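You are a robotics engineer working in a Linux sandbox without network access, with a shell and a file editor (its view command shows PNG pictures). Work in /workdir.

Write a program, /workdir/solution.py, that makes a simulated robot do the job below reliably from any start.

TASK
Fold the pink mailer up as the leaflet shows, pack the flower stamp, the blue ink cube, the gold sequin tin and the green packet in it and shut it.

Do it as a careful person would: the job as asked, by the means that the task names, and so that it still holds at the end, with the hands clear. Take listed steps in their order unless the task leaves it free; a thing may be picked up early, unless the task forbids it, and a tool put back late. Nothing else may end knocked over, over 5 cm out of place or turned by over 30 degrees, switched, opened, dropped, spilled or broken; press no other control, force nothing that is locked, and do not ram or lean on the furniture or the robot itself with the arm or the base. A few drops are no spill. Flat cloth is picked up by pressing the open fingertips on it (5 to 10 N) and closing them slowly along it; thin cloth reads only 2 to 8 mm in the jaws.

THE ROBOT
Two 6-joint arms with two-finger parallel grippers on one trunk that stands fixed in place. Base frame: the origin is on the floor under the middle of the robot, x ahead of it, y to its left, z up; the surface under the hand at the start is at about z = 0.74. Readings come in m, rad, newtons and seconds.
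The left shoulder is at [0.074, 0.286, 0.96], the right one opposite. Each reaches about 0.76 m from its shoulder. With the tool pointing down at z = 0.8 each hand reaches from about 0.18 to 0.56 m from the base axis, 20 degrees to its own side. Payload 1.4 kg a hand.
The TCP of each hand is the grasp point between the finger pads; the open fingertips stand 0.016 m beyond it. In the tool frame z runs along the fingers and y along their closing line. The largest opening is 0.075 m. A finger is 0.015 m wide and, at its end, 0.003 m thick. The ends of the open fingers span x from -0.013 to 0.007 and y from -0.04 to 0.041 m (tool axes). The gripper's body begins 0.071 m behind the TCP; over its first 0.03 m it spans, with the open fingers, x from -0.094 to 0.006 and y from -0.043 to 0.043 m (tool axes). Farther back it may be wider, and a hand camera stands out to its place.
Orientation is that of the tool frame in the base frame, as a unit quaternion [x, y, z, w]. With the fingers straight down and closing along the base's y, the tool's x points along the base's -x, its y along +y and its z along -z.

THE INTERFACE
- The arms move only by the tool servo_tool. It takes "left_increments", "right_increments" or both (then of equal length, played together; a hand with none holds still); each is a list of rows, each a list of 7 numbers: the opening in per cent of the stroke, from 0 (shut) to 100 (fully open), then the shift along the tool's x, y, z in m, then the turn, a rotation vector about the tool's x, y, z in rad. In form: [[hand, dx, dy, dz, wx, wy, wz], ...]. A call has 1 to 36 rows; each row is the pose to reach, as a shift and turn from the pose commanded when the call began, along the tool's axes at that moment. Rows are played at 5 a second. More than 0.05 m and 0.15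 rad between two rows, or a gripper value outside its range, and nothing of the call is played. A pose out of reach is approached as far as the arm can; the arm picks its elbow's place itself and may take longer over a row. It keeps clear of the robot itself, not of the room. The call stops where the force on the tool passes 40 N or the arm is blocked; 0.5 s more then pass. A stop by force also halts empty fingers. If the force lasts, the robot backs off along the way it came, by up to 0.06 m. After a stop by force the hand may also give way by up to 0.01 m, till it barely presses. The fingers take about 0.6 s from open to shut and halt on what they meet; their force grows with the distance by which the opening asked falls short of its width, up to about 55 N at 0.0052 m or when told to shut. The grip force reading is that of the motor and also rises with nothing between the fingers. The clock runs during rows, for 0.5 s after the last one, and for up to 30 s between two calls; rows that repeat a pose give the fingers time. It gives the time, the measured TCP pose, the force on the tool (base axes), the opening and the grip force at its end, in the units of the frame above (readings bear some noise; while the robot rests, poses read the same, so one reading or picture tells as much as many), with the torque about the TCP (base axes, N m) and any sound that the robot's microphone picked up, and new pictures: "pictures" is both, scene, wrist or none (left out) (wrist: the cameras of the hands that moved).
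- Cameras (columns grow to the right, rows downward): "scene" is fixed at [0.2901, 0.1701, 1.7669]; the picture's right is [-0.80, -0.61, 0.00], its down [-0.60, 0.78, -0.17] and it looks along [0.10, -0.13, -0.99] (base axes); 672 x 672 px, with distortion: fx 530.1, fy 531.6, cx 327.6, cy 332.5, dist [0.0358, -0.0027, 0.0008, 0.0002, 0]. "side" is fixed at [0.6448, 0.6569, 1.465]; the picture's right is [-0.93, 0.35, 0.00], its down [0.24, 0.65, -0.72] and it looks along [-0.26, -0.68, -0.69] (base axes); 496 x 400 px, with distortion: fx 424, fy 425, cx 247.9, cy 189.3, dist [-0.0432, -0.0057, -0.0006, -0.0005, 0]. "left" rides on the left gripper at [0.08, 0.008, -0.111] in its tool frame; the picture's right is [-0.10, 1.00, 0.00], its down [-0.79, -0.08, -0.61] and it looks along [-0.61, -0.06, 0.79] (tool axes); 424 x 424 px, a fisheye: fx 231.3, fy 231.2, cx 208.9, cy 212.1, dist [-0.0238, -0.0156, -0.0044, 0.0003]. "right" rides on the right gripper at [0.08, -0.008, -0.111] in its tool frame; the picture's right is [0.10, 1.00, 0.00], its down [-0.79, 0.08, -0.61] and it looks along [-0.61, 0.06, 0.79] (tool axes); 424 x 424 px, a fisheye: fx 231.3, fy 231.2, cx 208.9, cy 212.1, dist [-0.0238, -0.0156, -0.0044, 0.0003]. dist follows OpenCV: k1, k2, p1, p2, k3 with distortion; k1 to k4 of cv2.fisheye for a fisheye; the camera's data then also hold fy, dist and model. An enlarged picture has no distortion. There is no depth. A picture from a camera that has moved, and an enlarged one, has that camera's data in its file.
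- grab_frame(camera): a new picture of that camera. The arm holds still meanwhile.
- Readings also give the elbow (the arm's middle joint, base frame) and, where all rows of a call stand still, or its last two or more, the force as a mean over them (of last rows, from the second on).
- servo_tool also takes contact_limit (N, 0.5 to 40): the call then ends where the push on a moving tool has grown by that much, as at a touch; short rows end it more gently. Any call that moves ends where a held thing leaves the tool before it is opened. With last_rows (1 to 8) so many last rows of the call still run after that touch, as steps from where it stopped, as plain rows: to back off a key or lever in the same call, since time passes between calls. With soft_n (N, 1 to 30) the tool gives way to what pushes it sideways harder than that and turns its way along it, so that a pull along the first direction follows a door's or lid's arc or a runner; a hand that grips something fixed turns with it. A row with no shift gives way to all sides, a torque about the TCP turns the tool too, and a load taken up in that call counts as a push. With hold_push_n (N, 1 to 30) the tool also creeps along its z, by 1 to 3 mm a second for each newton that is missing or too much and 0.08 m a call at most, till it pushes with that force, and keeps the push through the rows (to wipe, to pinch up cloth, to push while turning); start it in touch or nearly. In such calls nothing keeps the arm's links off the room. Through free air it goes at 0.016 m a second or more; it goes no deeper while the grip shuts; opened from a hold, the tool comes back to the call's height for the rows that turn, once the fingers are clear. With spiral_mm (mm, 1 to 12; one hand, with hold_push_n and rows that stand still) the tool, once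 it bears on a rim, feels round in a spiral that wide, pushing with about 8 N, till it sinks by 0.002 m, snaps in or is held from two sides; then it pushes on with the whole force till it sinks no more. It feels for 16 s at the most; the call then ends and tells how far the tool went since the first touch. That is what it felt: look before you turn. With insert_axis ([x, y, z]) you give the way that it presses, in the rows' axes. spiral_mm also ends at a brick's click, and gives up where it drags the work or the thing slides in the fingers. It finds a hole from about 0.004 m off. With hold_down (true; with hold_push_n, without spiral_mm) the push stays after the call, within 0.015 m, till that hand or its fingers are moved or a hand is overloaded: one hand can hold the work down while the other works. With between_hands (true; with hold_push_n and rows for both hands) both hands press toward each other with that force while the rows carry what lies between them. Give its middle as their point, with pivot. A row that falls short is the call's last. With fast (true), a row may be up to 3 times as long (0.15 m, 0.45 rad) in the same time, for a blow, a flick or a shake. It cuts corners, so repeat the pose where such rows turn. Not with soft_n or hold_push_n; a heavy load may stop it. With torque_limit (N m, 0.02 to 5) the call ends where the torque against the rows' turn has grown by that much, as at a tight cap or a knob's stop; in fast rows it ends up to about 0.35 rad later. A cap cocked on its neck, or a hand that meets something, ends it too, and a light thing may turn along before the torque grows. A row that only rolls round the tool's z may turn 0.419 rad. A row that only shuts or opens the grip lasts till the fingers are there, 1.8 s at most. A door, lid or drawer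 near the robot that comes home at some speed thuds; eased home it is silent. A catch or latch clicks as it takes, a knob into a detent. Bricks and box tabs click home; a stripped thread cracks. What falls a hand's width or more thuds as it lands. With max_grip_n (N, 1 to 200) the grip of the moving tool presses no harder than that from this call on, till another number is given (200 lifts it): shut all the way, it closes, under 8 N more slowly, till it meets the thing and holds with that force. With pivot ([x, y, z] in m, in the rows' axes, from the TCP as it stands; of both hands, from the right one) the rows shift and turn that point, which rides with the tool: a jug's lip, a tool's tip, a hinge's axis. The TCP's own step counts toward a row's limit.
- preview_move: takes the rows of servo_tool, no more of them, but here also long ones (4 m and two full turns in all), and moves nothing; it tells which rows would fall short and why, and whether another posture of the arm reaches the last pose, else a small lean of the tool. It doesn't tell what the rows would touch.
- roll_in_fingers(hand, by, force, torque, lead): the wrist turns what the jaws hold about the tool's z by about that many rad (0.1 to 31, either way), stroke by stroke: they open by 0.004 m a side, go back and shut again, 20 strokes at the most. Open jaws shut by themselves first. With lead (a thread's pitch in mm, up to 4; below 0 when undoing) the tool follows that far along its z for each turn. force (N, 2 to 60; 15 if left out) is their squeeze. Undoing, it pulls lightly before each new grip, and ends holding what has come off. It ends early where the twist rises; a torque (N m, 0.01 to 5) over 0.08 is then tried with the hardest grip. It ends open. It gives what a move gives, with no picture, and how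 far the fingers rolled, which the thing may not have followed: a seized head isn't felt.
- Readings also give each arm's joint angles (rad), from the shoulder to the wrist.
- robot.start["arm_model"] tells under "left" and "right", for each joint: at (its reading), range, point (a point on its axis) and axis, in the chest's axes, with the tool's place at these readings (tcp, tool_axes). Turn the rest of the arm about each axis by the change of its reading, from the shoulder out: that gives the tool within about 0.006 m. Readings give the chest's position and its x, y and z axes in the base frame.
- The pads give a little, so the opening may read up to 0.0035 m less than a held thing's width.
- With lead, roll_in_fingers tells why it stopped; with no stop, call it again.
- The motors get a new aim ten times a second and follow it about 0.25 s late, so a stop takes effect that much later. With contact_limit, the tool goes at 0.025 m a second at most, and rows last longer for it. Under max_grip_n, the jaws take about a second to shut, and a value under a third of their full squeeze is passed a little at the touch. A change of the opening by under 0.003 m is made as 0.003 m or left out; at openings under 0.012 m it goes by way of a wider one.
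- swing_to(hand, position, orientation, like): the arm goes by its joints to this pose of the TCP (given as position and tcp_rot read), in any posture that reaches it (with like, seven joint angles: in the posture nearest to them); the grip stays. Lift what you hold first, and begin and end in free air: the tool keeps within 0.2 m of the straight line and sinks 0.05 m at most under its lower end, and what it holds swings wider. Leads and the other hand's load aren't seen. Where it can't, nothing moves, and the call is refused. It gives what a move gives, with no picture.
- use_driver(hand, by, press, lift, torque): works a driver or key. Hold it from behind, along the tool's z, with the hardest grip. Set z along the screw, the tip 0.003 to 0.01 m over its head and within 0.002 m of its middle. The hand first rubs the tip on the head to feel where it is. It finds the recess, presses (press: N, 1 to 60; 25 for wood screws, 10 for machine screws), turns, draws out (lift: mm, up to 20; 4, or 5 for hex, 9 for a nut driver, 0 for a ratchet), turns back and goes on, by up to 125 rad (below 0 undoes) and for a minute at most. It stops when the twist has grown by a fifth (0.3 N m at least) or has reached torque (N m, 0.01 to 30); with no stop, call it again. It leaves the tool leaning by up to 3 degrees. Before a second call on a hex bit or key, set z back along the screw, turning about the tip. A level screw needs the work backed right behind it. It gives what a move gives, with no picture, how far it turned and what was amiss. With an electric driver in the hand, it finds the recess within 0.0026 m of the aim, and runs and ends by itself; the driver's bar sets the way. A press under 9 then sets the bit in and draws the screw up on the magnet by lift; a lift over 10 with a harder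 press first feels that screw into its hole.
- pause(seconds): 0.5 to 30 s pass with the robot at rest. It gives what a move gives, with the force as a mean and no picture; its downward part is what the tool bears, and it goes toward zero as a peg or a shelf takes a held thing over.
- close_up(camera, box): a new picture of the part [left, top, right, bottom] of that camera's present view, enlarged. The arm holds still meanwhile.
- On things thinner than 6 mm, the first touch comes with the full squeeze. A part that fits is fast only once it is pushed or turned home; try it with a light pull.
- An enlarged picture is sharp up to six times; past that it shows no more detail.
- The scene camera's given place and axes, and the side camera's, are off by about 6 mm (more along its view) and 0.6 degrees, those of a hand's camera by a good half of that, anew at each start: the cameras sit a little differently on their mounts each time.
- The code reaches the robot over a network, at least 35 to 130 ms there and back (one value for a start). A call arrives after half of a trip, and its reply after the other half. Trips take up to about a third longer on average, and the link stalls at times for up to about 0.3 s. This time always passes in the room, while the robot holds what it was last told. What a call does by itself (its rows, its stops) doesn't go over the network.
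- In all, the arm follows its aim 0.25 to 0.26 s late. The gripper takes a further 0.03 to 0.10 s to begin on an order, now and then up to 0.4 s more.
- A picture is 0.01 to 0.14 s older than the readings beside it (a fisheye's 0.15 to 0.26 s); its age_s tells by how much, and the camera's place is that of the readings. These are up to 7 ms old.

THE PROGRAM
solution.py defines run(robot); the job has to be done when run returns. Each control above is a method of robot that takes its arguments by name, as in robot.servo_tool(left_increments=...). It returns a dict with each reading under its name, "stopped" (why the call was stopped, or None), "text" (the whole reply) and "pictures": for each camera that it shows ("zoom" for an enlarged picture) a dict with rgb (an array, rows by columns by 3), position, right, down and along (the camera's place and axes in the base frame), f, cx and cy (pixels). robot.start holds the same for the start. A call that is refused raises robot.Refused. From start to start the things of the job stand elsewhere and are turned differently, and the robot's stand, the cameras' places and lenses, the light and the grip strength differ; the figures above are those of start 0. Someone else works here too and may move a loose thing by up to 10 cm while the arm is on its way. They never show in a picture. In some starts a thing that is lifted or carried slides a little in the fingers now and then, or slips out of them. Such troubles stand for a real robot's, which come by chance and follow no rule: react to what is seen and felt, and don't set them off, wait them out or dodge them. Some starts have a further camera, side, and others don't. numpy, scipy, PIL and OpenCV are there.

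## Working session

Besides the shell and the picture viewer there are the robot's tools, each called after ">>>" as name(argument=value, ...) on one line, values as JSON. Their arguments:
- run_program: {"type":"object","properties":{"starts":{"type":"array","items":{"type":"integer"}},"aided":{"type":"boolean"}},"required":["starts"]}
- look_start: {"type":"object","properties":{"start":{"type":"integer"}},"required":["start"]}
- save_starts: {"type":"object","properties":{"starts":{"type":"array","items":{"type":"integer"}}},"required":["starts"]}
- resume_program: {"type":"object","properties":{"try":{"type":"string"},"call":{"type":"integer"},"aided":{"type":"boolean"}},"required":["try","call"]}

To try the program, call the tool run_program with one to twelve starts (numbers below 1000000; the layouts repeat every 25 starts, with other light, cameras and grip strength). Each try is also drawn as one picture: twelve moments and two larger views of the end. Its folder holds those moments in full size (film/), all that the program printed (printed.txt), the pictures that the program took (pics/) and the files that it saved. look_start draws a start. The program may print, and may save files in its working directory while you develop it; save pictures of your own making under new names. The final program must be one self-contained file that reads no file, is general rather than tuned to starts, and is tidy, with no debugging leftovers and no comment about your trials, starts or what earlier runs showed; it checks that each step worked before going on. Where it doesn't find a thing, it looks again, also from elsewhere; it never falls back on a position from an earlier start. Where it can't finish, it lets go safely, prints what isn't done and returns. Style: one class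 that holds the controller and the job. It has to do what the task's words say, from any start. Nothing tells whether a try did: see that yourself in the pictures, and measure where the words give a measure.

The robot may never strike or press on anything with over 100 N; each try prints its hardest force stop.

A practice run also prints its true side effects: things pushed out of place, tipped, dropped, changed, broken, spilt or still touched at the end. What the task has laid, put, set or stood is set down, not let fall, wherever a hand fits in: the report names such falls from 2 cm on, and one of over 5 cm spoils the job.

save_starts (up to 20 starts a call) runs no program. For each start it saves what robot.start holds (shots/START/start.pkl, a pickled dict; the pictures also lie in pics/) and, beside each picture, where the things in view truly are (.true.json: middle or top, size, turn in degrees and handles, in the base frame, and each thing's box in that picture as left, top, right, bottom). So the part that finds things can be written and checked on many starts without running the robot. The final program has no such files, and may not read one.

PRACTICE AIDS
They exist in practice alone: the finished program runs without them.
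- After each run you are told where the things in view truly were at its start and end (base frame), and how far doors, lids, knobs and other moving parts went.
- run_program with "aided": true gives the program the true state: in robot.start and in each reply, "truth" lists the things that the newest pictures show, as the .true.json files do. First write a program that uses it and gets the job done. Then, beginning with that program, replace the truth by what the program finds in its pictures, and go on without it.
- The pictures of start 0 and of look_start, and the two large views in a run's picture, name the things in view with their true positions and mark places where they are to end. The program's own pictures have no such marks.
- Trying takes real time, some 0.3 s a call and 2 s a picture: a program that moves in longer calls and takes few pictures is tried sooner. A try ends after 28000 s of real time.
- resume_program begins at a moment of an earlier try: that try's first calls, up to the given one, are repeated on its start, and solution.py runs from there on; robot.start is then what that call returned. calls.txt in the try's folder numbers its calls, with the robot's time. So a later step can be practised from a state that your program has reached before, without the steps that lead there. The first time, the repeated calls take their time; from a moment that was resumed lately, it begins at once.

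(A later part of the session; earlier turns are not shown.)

```bash
cd /workdir && cat src/a_base.py src/a_goods.py src/b_control.py
```

```text
"""Folds the pink mailer up, packs the four goods in it and shuts it.

Lengths are in mm, forces in N and angles in degrees (joints and the state
estimate are in radians). The mailer's frame has its origin on the table under
the middle of its base, x toward the lid and y to the left. Waypoints in that
frame are written for the left hand and are mirrored for the right one.
"""
import itertools
import re
from types import SimpleNamespace

import cv2
import numpy as np
from scipy.spatial.transform import Rotation

TABLE = 740.0
X, Y, Z = np.eye(3)
NONE = np.zeros(3)
DOWN = np.diag([-1.0, 1.0, -1.0])
HANDS = ("left", "right")
OTHER = {"left": "right", "right": "left"}
MIRROR = {"left": np.eye(3), "right": np.diag([1.0, -1.0, 1.0])}


# ---------------------------------------------------------------- geometry

def vec(*values):
    return np.array(values, float)


def rotation(vector):
    return cv2.Rodrigues(np.asarray(vector, float))[0]


def rotvec(matrix):
    return Rotation.from_matrix(matrix).as_rotvec()


def Rx(angle):
    return rotation(X * np.radians(angle))


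def Ry(angle):
    return rotation(Y * np.radians(angle))


def Rz(angle):
    return rotation(Z * np.radians(angle))


def bearing(vector):
    return np.degrees(np.arctan2(vector[1], vector[0]))


def wrapped(angle):
    return (angle + 180) % 360 - 180


def sweep(first, last, pitch):
    """Values from first to last, no more than pitch apart."""
    return np.linspace(first, last, int(np.ceil(abs(last - first) / pitch)) + 1)


def arc(hinge, flat, angle, radius, behind=0.0):
    """A point on, or behind, a flap that lay along flat and has risen by angle."""
    c, s = np.cos(np.radians(angle)), np.sin(np.radians(angle))
    return hinge + radius * (flat * c + Z * s) + behind * (flat * s - Z * c)


def at(tip=None, turn=None, gap=None, push=None):
    """A waypoint: place, turn from fingers-down, opening and force. None keeps the last."""
    return tuple(None if part is None else np.asarray(part, float) for part in (tip, turn, gap, push))


def table_pose(x, y, heading):
    return vec(x, y, TABLE), Rz(heading)


# -------------------------------------------------------------- the mailer

def blank_panels():
    """Each panel of the die-cut blank with its parent, hinge and outline."""
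    def flipped(points):
        return [(x, -y) for x, y in points][::-1]

    notch = [(-124.3 + 11 * np.cos(a), 11 * np.sin(a)) for a in np.radians(sweep(90, -90, 30))]
    corner = [(277.5 + 22 * np.sin(a), 60.2 + 22 * np.cos(a)) for a in np.radians(sweep(90, 0, 22.5))]
    halves = {
        "base": (None, 0.0, 1, [(61.5, 98.2), (-61.5, 98.2)]),
        "front": ("base", -61.5, 1, [(-61.5, 94.8), (-124.3, 94.8)] + notch[:4]),
        "back": ("base", 61.5, -1, [(124.7, 94.8), (61.5, 94.8)]),
        "lid": ("back", 124.7, -1, [(243.8, 87.4), (124.7, 87.4)]),
        "tuck": ("lid", 243.8, -1, corner[::-1] + [(243.8, 82.2)]),
    }
    sides = {
        "front_ear": ("front", [(-122, 94.8), (-64.3, 94.8), (-64.3, 148), (-68, 152), (-106, 152), (-120, 127)]),
        "back_ear": ("back", [(64.3, 94.8), (122, 94.8), (120, 127), (106, 152), (68, 152), (64.3, 148)]),
        "outer": ("base", [(-61.5, 98.2), (61.5, 98.2), (62.8, 105), (62.8, 161.3), (-62.8, 161.3), (-62.8, 105)]),
        "top": ("outer", [(-58.7, 161.3), (58.7, 161.3), (58.4, 168.1), (-58.4, 168.1)]),
        "inner": ("top", [(-58.4, 168.1), (58.4, 168.1), (55.8, 228.5), (44.5, 228.5), (42.5, 231.5), (22.5, 231.5),
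                          (20.5, 228.5), (-20.5, 228.5), (-22.5, 231.5), (-42.5, 231.5), (-44.5, 228.5),
                          (-55.8, 228.5)]),
        "wing": ("lid", [(127, 87.4), (236, 87.4), (217.5, 140.5), (177, 140.5), (163, 132.5), (151, 124),
                         (139, 112.5), (132, 104), (128, 96)]),
    }
    panels = {name: panel(parent, vec(x, 0, 1.5), sign * Y, half + flipped(half))
              for name, (parent, x, sign, half) in halves.items()}
    for hand, sign in zip(HANDS, (1, -1)):
        for name, (parent, points) in sides.items():
            panels[f"{hand}_{name}"] = panel(f"{hand}_{parent}" if parent in sides else parent,
                                             vec(0, sign * points[0][1], 1.5), sign * X,
                                             points if sign > 0 else flipped(points))
    return panels


def panel(parent, hinge, axis, points):
    """A panel, with points along its rim and the outward direction at each."""
    corners = np.c_[np.array(points, float), np.full(len(points), 1.5)]
    rim, outward, outline = [], [], []
    for a, b in zip(corners, np.roll(corners, -1, 0)):
        length = np.linalg.norm(b - a)
        if length > 0.1:
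            count = max(1, round(length / 4))
            rim += [a + (b - a) * (i + 0.5) / count for i in range(count)]
            outward += [np.cross(b - a, Z) / length] * count
            outline += [a + (b - a) * t for t in sweep(0, 1, 15 / length)[:-1]]
    return SimpleNamespace(parent=parent, hinge=hinge, axis=axis, rim=np.array(rim),
                           outward=np.array(outward), outline=np.array(outline))


PANELS = blank_panels()
HINGES = list(PANELS)[1:]
SLOTS = [panel(None, NONE, X, [(x - 12.5, y - 2.2), (x - 12.5, y + 2.2), (x + 12.5, y + 2.2), (x + 12.5, y - 2.2)])
         for x in (-32.5, 32.5) for y in (-91.4, 91.4)]
FRONT_HINGE, BACK_HINGE = PANELS["front"].hinge, PANELS["back"].hinge
SIDE_HINGE, WING_HINGE = PANELS["left_outer"].hinge, PANELS["left_wing"].hinge


def hangs_on(name, hinge):
    return name is not None and (name == hinge or hangs_on(PANELS[name].parent, hinge))


def panel_pose(name, **angles):
    """The turn and shift that take a panel from the flat blank to its folded place."""
    flap = PANELS[name]
    if flap.parent is None:
        return np.eye(3), NONE
    turn, shift = panel_pose(flap.parent, **angles)
    fold = rotation(flap.axis * np.radians(angles.get(name, 0.0)))
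    return turn @ fold, turn @ (flap.hinge - fold @ flap.hinge) + shift


def on_panel(name, point, **angles):
    turn, shift = panel_pose(name, **angles)
    return turn @ point + shift


def crease_torque(angle, rest):
    """What it takes, in N mm, to bend a crease of the lid from its rest to an angle."""
    return 2.7 * min(angle - rest + 18, 0.45 * angle + 25)


# ---------------------------------------------------------------- the arms

FULL_GAP = 75.0
TIP, HEEL, PAD = vec(0, 0, 16), vec(6, 0, 16), vec(-5, 0, 2)
JOINT_STIFFNESS = vec(180, 280, 110, 11.5, 14, 9) * 1000
LINK_MASSES = vec(1.5, 1.0, 0.45, 0.4, 0.7)
MOVING_JOINTS = [0, 1, 3, 4, 5, 6]


def arm_chain(model, chest):
    def joints(key):
        return np.array(model[key], float)[MOVING_JOINTS]

    axes = joints("axis")
    return SimpleNamespace(at=joints("at"), range=joints("range"), points=1000 * (joints("point") + chest),
                           axes=axes / np.linalg.norm(axes, axis=1)[:, None],
                           tcp=1000 * (np.array(model["tcp"]) + chest),
                           turn=Rotation.from_matrix(np.array(model["tool_axes"]).T).as_matrix())


def forward(chain, joints):
    """The tool's place and turn, and a point and the axis of each joint."""
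    turn, shift, points, axes = np.eye(3), NONE, [], []
    for point, axis, change in zip(chain.points, chain.axes, joints - chain.at):
        points.append(turn @ point + shift)
        axes.append(turn @ axis)
        step = rotation(axis * change)
        shift = shift + turn @ (point - step @ point)
        turn = turn @ step
    return turn @ chain.tcp + shift, turn @ chain.turn, np.array(points), np.array(axes)


def inverse(chain, place, turn, joints, sag, spot):
    """Joints that bring a spot of the tool to a pose, and what is missed. The turn gives way first."""
    low, high = chain.range[:, 0] + 0.03, chain.range[:, 1] - 0.03
    low[2] = 0.55
    low, high = low + sag, high + sag
    for weight in (200.0, 15.0):
        for _ in range(25):
            tcp, now, points, axes = forward(chain, joints)
            here = tcp + now @ spot
            error = np.r_[place - here, weight * cv2.Rodrigues(turn @ now.T)[0].ravel()]
            if np.linalg.norm(error) < 0.1:
                return joints, 0.0, 0.0
            jacobian = np.c_[np.cross(axes, here - points), weight * axes].T
            free, damping = np.ones(6, bool), 2.5e-4 * weight ** 2 + error @ error
            for _ in range(3):
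                used = jacobian * free
                change = np.linalg.solve(used.T @ used + damping * np.eye(6), used.T @ error)
                stuck = ((joints <= low) & (change < 0)) | ((joints >= high) & (change > 0))
                if not (stuck & free).any():
                    break
                free &= ~stuck
            joints = np.clip(joints + change * min(1, 0.3 / (abs(change).max() + 1e-12)), low, high)
            if abs(change).max() < 1e-3:
                break
    return joints, np.linalg.norm(error[:3]), np.degrees(np.linalg.norm(error[3:]) / weight)


def weight_torques(chain, joints):
    """What the arm's own weight asks of joints two to five, in N m."""
    tcp, turn, points, axes = forward(chain, joints)
    middles = np.vstack([(points[1:4] + points[2:5]) / 2, points[4], tcp + turn @ vec(-44, 0, -90)])
    levers = [LINK_MASSES[j - 1:] @ (middles[j - 1:] - points[j]) for j in range(1, 5)]
    return -0.00981 * np.cross(axes[1:5], levers)[:, 2]


def pad_corner(turn, side, gap):
    """The lowest corner of the fingertip that stands on the given side."""
    tool = turn @ DOWN
    return vec(6 if tool[2, 0] < 0 else -4.9, np.sign(tool[:, 1] @ side) * gap / 2, 16)


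# ------------------------------------------------------------ the estimate

# Per arm: shift and turn of its mount, joint offsets, sag, shift and turn of its camera.
ARM_STATE = {"left": 0, "right": 21}
SCENE_STATE, BOX_STATE = 42, 48
HINGE_STATE = {name: 54 + i for i, name in enumerate(HINGES)}
STATE_SIZE = 54 + len(HINGES)


def first_estimate():
    state = np.zeros(STATE_SIZE)
    for first in ARM_STATE.values():
        state[first + 11:first + 15] = 0.0005, 0.0018, 0.008, 0.012
    state[BOX_STATE + 2] = TABLE
    arm = np.r_[8, 8, 4, np.radians([0.3, 0.6, 1, 1, 1, 2.5, 2.5, 2.5]), 0.001, 0.0015, 0.005, 0.008,
                4, 4, 4, np.radians([0.3] * 3)]
    spread = np.r_[arm, arm, 6, 6, 9, np.radians([0.6] * 3), 100, 100, 0.1, 1e-4, 1e-4, 0.3, [1e-3] * len(HINGES)]
    return state, np.diag(spread ** 2)


def robust_step(jacobian, misses, weight, scale, prior, pull):
    """One Gauss-Newton step with Cauchy weights; gives the step and the information after it."""
    step = np.zeros(jacobian.shape[1])
    for _ in range(5):
        weights = weight / (scale ** 2 + (misses - jacobian @ step) ** 2)
        information = jacobian.T @ (jacobian * weights[:, None]) + prior
        step = np.linalg.solve(information, jacobian.T @ (weights * misses) - prior @ pull)
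    return step, information


# ---------------------------------------------------------------- pictures

def project(view, points):
    x, y, z = ((np.reshape(points, (-1, 3)) - view["place"]) @ view["axes"]).T
    dist = view.get("dist")
    if view.get("model") == "fisheye":
        radius = np.hypot(x, y) + 1e-12
        angle = np.minimum(np.arctan2(radius, z), 1.35)
        scale = angle * np.polyval([*dist[::-1], 1], angle ** 2) / radius
        x, y = x * scale, y * scale
    else:
        x, y = x / np.maximum(z, 5), y / np.maximum(z, 5)
        if dist is not None:
            r2 = x * x + y * y
            scale = np.polyval([dist[4], dist[1], dist[0], 1], r2)
            x, y = (x * scale + 2 * dist[2] * x * y + dist[3] * (r2 + 2 * x * x),
                    y * scale + 2 * dist[3] * x * y + dist[2] * (r2 + 2 * y * y))
    return np.c_[view["f"] * x + view["cx"], view.get("fy", view["f"]) * y + view["cy"]]


def sample(image, pixels, outside=np.nan):
    pixels = pixels.astype(np.float32)
    return cv2.remap(image, pixels[..., 0], pixels[..., 1], cv2.INTER_LINEAR, borderValue=outside)


def from_above(view, image, xs, ys, height, outside=0.0):
    """An image laid out on a level grid, rows along x and columns along y."""
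    grid = np.stack(np.meshgrid(xs, ys, [height], indexing="ij"), -1)
    return sample(image, project(view, grid).reshape(len(xs), len(ys), 2), outside)


def fill(mask, pixels, value=1):
    cv2.fillPoly(mask, [np.round(np.clip(pixels, -3e3, 3e3) * 8).astype(np.int32)], value, cv2.LINE_8, 3)


def image_normals(view, points, along):
    """The pixels of points on an edge, and the edge's normal there."""
    pixels = project(view, points)
    tangent = project(view, points + along) - pixels
    return pixels, tangent[:, ::-1] * vec(1, -1) / (np.linalg.norm(tangent, axis=1)[:, None] + 1e-9)


def finger_edges(gap):
    """Points on the outline of the fingertips, the way each edge runs, and which finger it is of."""
    edges = [((6, 0, 16), (-4.9, 0, 16), 4), ((-4.9, 0, 16), (-16, 0, 4), 8), ((-16, 0, 4), (-26.6, 0, -13), 12),
             ((6, 2.9, 16), (6, 0, 16), 3), ((6, 7.66, -10.9), (6, 2.9, 16), 12),
             ((6, 15.6, -30), (6, 7.66, -10.9), 12)]
    points = np.vstack([a + np.outer(np.linspace(0.15, 0.85, n), np.subtract(b, a)) for a, b, n in edges])
    along = np.vstack([np.tile(np.subtract(b, a) / 100, (n, 1)) for a, b, n in edges])
    points, flip = points + Y * gap / 2, MIRROR["right"]
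    return np.r_[points, points @ flip], np.r_[along, along @ flip], np.repeat([1, -1], len(points))


def silhouette(view, poses):
    """The mask of the posed panels in a view."""
    mask = np.zeros(view["pink"].shape, np.uint8)
    for name, (turn, shift) in poses.items():
        outline = PANELS[name].outline @ turn.T + shift
        for face in (-1.5, 0, 1.5):
            fill(mask, project(view, outline + face * turn[:, 2]))
        if name == "base":
            for slot in SLOTS:
                fill(mask, project(view, slot.outline @ turn.T + shift), 0)
    return mask


def silhouette_edges(view, poses):
    """Rim points that stand against the background: place, pixel, outward normal and panel."""
    parts = []
    for name, flap in [*PANELS.items(), *(("base", slot) for slot in SLOTS)]:
        turn, shift = poses[name]
        rim, outward, face = flap.rim @ turn.T + shift, flap.outward @ turn.T, 1.5 * turn[:, 2]
        middle, normals = image_normals(view, rim, np.cross(turn[:, 2], outward))
        normals *= np.where(((project(view, rim + outward) - middle) * normals).sum(1) < 0, -1, 1)[:, None]
        rim = rim + np.where(((project(view, rim + face) - middle) * normals).sum(1) < 0, -1, 1)[:, None] * face
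        parts.append((rim, project(view, rim), normals, np.full(len(rim), name)))
    rim, pixels, normals, names = map(np.concatenate, zip(*parts))
    rays = rim - view["place"]
    beside = sample(silhouette(view, poses).astype(np.float32), pixels[:, None] + vec(1.8, 2.8)[:, None] * normals[:, None])
    keep = (rays @ view["axes"][:, 2] > 0.45 * np.linalg.norm(rays, axis=1)) & (beside.max(1) < 0.5)
< truncated lines 346-390 >
... height), colour)) for long, tall in set(itertools.permutations(upright.size))]
    return SimpleNamespace(row=row, column=column, pitch=40 if row > 0 else 15,
                           upright=upright, fallen=on_edge + [posed(height, marks[0])])


GOODS = {
    "flower stamp": good(1, 1, (oblong(50, 36), WOOD), (disc(21), FLOWER), (disc(6), WOOD)),
    "blue ink cube": good(1, -1, (oblong(36, 36), BLUE), (disc(22), LETTERS)),
    "gold sequin tin": good(-1, 1, (disc(46), GOLD), (disc(35), LABEL)),
    "green packet": good(-1, -1, (oblong(54, 36), GREEN), (oblong(46, 28), LABEL)),
}


def tints(colour):
    red, green, blue = np.log(colour + 8).transpose(2, 0, 1)
    return np.dstack([red - green, blue - green, (red + green + blue) / 6])


def likeness(shape, yaw, support, foot, pitch):
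    """How a good looks on the level of its top, where its foot appears shifted."""
    half = int((np.hypot(*shape.size) / 2 + 1) / pitch)
    image = np.full((6 * half + 3, 6 * half + 3, 3), SUPPORTS[support], np.float32)
    marks = [(outline @ Rz(yaw).T, colour) for outline, colour in shape.marks]
    body, colour = marks[0]
    for outline, colour in [(np.vstack([body, body + foot]), np.add(colour, SHADE))] + marks:
        pixels = outline[:, 1::-1] * 3 / pitch + 3 * half + 1
        fill(image, cv2.convexHull(pixels.astype(np.float32))[:, 0], tuple(colour))
    return cv2.GaussianBlur(cv2.resize(image, None, fx=1 / 3, fy=1 / 3, interpolation=cv2.INTER_AREA), (0, 0), 2.4 / pitch)


def match_good(view, shape, support, middle, reach, pitch, yaws):
    """The place around middle where a good fits a view best, with the share of its looks that is seen there."""
    xs, ys = (middle[i] + np.arange(-reach - 36, reach + 37, pitch) for i in range(2))
    above = cv2.GaussianBlur(from_above(view, view["tints"], xs, ys, TABLE + support + shape.height), (0, 0), 1.2 / pitch)
    foot = (view["place"] - middle) * (1, 1, 0) * shape.height / (view["place"][2] - TABLE - support)
    models = [likeness(shape, yaw, support, foot, pitch) for yaw in yaws]
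    half = len(models[0]) // 2
    mean, square = (cv2.blur(image, models[0].shape[:2])[half:-half, half:-half] for image in (above, above ** 2))
    off_colour = ((mean - models[0].mean((0, 1)))[..., :2] ** 2).sum(2)
    spread = np.sqrt((square - mean ** 2).sum(2) + 0.3 * off_colour + 0.003)
    scores = np.array([cv2.matchTemplate(above, model, cv2.TM_CCOEFF) / np.sqrt(model.var((0, 1)).sum())
                       for model in models]) / spread / (2 * half + 1) ** 2
    k, i, j = np.unravel_index(scores.argmax(), scores.shape)
    return SimpleNamespace(share=scores[k, i, j], shape=shape, yaw=yaws[k],
                           place=vec(xs[i + half], ys[j + half], TABLE + support))


def support_at(view, place):
    """The height of what lies round a place, told by its colour."""
    ring = sample(view["tints"], project(view, place + disc(80))[None], 0.0)[0]
    return min(SUPPORTS, key=lambda support: np.median(np.linalg.norm((ring - SUPPORTS[support])[:, :2], axis=1)))


def locate(view, shape, middles, reach=100):
    """The best fit of a good within reach of any of some places."""
    rough = [match_good(view, shape, support, middle, reach, 3.0, range(0, 180, 20))
             for middle in middles for support in SUPPORTS]
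    rough.sort(key=lambda one: -one.share)
    return max((match_good(view, shape, support_at(view, one.place), one.place, 18, 1.0, range(0, 180, 5))
                for one in rough[:3]), key=lambda one: one.share)


def hand_clearance(tip, turn, gap, points):
    """How far some points stay from the blocks that make up fingers, gripper and camera."""
    blocks = [((-20, 6), gap / 2 + 6, (0, 29)), ((-60, 6), gap / 2 + 12, (29, 42)), ((-92, 6), gap / 2 + 16, (42, 87)),
              ((-94, 35), 43, (87, 235)), ((0, 107), 25, (118, 140))]
    local = (points - tip) @ turn * (1, 1, -1)
    return min(np.maximum(vec(xs[0], -y, zs[0]) - local, local - vec(xs[1], y, zs[1])).max(1).min()
               for xs, y, zs in blocks)


WHOLE_TABLE = [vec(x, y, TABLE) for x in (240, 430, 620) for y in range(-500, 600, 190)]
ASIDE = {"left": at((300, 400, 980), DOWN, FULL_GAP), "right": at((280, -330, 980), DOWN, FULL_GAP)}
AHEAD = {"left": at((460, 400, 940), Ry(-15) @ DOWN, FULL_GAP), "right": at((470, -350, 940), Ry(-15) @ DOWN, FULL_GAP)}
ABOVE = {"right": at((360, 40, 890), Rz(8) @ DOWN, FULL_GAP)}


class Packer:
    """Drives the two arms, keeps an estimate of them and of the mailer, and does the job."""

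    def __init__(self, robot):
        self.robot = robot
        self.reading = dict(robot.start)
        chest = np.array(robot.start["chest position"])
        self.chains = {hand: arm_chain(robot.start["arm_model"][hand], chest) for hand in HANDS}
        self.state, self.covariance = first_estimate()
        self.joints, self.sent, self.pushes, self.astray = {}, {}, {}, set()
        self.gaps = {hand: FULL_GAP for hand in HANDS}
        self.spots = {hand: TIP for hand in HANDS}
        self.lose_command()
        self.clicks = 0
        self.locked = set()
        self.room = None
        self.places = {}
        self.goods = {}
        self.set_in = set()

    # ------------------------------------------------------------ readings

    def call(self, name, **arguments):
        try:
            reply = getattr(self.robot, name)(**arguments)
        except self.robot.Refused as refusal:
            raise RuntimeError(f"{name} was refused: {refusal}") from refusal
        self.reading.update(reply)
        self.clicks += str(reply.get("heard")).count("click")
        return reply

    def read_joints(self, hand):
        return np.array(self.reading[f"{hand}_joint angles"], float)[MOVING_JOINTS]

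    def read_pose(self, hand):
        return (1000 * np.array(self.reading[f"{hand}_position"]),
                Rotation.from_quat(self.reading[f"{hand}_tcp_rot"]).as_matrix())

    def gap(self, hand):
        return 1000 * self.reading[f"{hand}_finger_gap"]

    def borne(self, hand):
        """The upward force on a hand."""
        return self.reading[f"{hand}_contact_force"][2]

    # ----------------------------------------- where the hands truly stand

    def sag(self, hand, torques, state):
        arm = state[ARM_STATE[hand]:]
        return np.r_[0, arm[6:11]] + np.r_[0, arm[11:15] * torques, 0]

    def tool_pose(self, hand, joints, state=None, torques=None):
        """The true pose of a tool whose motors read these joints."""
        state = self.state if state is None else state
        chain, arm = self.chains[hand], state[ARM_STATE[hand]:]
        torques = weight_torques(chain, joints) if torques is None else torques
        tcp, turn = forward(chain, joints + self.sag(hand, torques, state))[:2]
        mount = rotation(arm[3:6])
        return mount @ (tcp - chain.points[0]) + chain.points[0] + arm[:3], mount @ turn

    def solve(self, hand, place, turn, joints):
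        """Motor angles that truly bring the hand's spot to a pose, and what is missed."""
        chain, arm = self.chains[hand], self.state[ARM_STATE[hand]:]
        back = rotation(arm[3:6]).T
        sag = self.sag(hand, weight_torques(chain, joints), self.state)
        place = back @ (place - chain.points[0] - arm[:3]) + chain.points[0]
        joints, short, askew = inverse(chain, place, back @ turn, joints + sag, sag, self.spots[hand])
        return joints - self.sag(hand, weight_torques(chain, joints - sag), self.state), short, askew

    def aim(self, hand):
        tcp, turn = self.tool_pose(hand, self.joints[hand])
        return tcp + turn @ self.spots[hand], turn

    def spot(self, hand):
        tcp, turn = self.tool_pose(hand, self.read_joints(hand))
        return tcp + turn @ self.spots[hand], turn

    def use(self, hand, spot):
        """Names the point of the tool that the next waypoints are for."""
        self.spots[hand] = MIRROR[hand] @ spot

    def local(self, hand, point):
        origin, axes = self.box_pose()
        return (point - origin) @ axes @ MIRROR[hand]

    def in_base(self, hand, waypoint, pose=None):
        origin, axes = pose or self.box_pose()
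        axes = axes @ MIRROR[hand]
        tip, turn, gap, push = waypoint
        return at(None if tip is None else origin + axes @ tip,
                  None if turn is None else axes @ turn @ MIRROR[hand] @ DOWN,
                  gap, None if push is None else axes @ push)

    def reaches(self, hand, place, turn, spare=15.0):
        """Whether a pose in the base frame is within easy reach, with the wrist clear of the trunk."""
        outward = Rz(bearing(place - self.chains[hand].points[0])) @ X
        easy = vec(np.radians(bearing(outward)), 0.7, 1.6, 0.9, 1.57, 0.0)
        _, short, askew = self.solve(hand, place + spare * outward, turn, easy)
        return short < 1 and askew < 0.5 and (place - 190 * turn[:, 2])[0] > 205

    def posture(self, hand, tips, turns):
        """The first of some turns with which the hand reaches all the tips."""
        for turn in turns:
            if all(self.reaches(hand, *self.in_base(hand, at(tip, turn))[:2]) for tip in tips):
                return turn
        raise RuntimeError(f"the {hand} hand does not reach the mailer")

    # -------------------------------------------------------------- moving

    def lose_command(self):
        """Goes on from the readings where the commanded pose is not known."""
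        for hand in HANDS:
            self.joints[hand], self.sent[hand] = self.read_joints(hand), self.read_pose(hand)
            self.pushes[hand] = NONE
            self.astray.add(hand)

    def regain_command(self, hand):
        """Makes the commanded pose known again. The hand must be in free air."""
        if hand in self.astray:
            tcp, turn = forward(self.chains[hand], self.joints[hand])[:2]
            self.call("swing_to", hand=hand, position=(tcp / 1000).tolist(),
                      orientation=Rotation.from_matrix(turn).as_quat().tolist())
            self.sent[hand] = tcp, turn
            self.astray.discard(hand)

    def interpolate(self, ways, step, swing):
        """Cuts the hands' ways into rows; the hands pass their waypoints together."""
        now = {hand: (*self.aim(hand), self.gaps[hand], self.pushes[hand]) for hand in ways}
        rows = {hand: [] for hand in ways}
        for waypoints in itertools.zip_longest(*ways.values(), fillvalue=at()):
            goals = {hand: [old if new is None else new for old, new in zip(now[hand], waypoint)]
                     for hand, waypoint in zip(ways, waypoints)}
            changes = {hand: (goal[0] - now[hand][0], rotvec(now[hand][1].T @ goal[1]),
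                              goal[2] - now[hand][2], goal[3] - now[hand][3]) for hand, goal in goals.items()}
            count = max(1, *(int(np.ceil(np.linalg.norm(part) / most - 1e-6)) for change in changes.values()
                             for part, most in zip(change, (step, np.radians(swing), FULL_GAP, 4.0))))
            for hand, (shift, twist, opening, force) in changes.items():
                tip, turn, gap, push = now[hand]
                rows[hand] += [(tip + t * shift, turn @ rotation(t * twist), gap + t * opening, push + t * force)
                               for t in np.arange(1, count + 1) / count]
            now = goals
        return rows

    def commands(self, hand, rows):
        """The pose to command for each row: the soft joints are led by what its force takes."""
        chain, joints, poses = self.chains[hand], self.joints[hand], []
        for tip, turn, gap, push in rows:
            joints, short, askew = self.solve(hand, tip, turn, joints)
            if short > 4 or askew > 25:
                raise RuntimeError(f"a place is out of the {hand} hand's reach")
            tcp, tool, points, axes = forward(chain, joints)
            lead = np.cross(axes, tcp + tool @ self.spots[hand] - points) @ push / JOINT_STIFFNESS
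            poses.append((*forward(chain, joints + lead)[:2], float(gap)))
        return poses, joints

    def play(self, poses, options):
        """Sends poses to the robot, with rows put in between where two lie far apart."""
        rows, last = {hand: [] for hand in poses}, dict(self.sent)
        for row in zip(*poses.values()):
            changes = {hand: (tcp - last[hand][0], rotvec(last[hand][1].T @ turn), gap)
                       for hand, (tcp, turn, gap) in zip(poses, row)}
            count = 1 + max(int(max(np.linalg.norm(shift) / 49, np.linalg.norm(twist) / 0.148))
                            for shift, twist, _ in changes.values())
            for hand, (shift, twist, gap) in changes.items():
                tcp, turn = last[hand]
                rows[hand] += [(tcp + t * shift, turn @ rotation(t * twist), gap) for t in np.arange(1, count + 1) / count]
                last[hand] = rows[hand][-1][:2]
        for first in range(0, len(next(iter(rows.values()))), 36):
            increments = {}
            for hand in rows:
                origin, axes = self.sent[hand]
                increments[f"{hand}_increments"] = [
                    np.r_[np.clip(100 * gap / FULL_GAP, 0, 100), (tcp - origin) @ axes / 1000, rotvec(axes.T @ turn)].tolist()
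                    for tcp, turn, gap in rows[hand][first:first + 36]]
            reply = self.call("servo_tool", **increments, **options)
            if reply["stopped"] and "left the tool" in reply["stopped"]:
                done = first + int(re.search(r"row (\d+)", reply["stopped"]).group(1)) - 1
                self.astray.update(rows)
                self.sent.update({hand: self.read_pose(hand) for hand in rows})
                return self.play({hand: rows[hand][done:] for hand in rows}, options)
            if reply["stopped"] or "out of reach" in reply["text"]:
                self.lose_command()
                raise RuntimeError(reply["stopped"] or "a pose was out of reach")
            self.sent.update({hand: rows[hand][first:first + 36][-1][:2] for hand in rows})

    def travel(self, ways, step=25.0, swing=6.3, dwell=0, grip=None):
        """Moves hands through waypoints in the base frame."""
        rows = self.interpolate(ways, step, swing)
        plans = {hand: self.commands(hand, rows[hand]) for hand in rows}
        for hand in rows:
            self.joints[hand], self.gaps[hand], self.pushes[hand] = plans[hand][1], *rows[hand][-1][2:]
        self.play({hand: poses + poses[-1:] * dwell for hand, (poses, _) in plans.items()},
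                  {} if grip is None else {"max_grip_n": grip})

    def together(self, ways, **options):
        self.travel({hand: [self.in_base(hand, waypoint) for waypoint in way] for hand, way in ways.items()}, **options)

    def go(self, hand, *way, **options):
        self.together({hand: way}, **options)

    def wait(self, seconds):
        self.call("pause", seconds=seconds)
```

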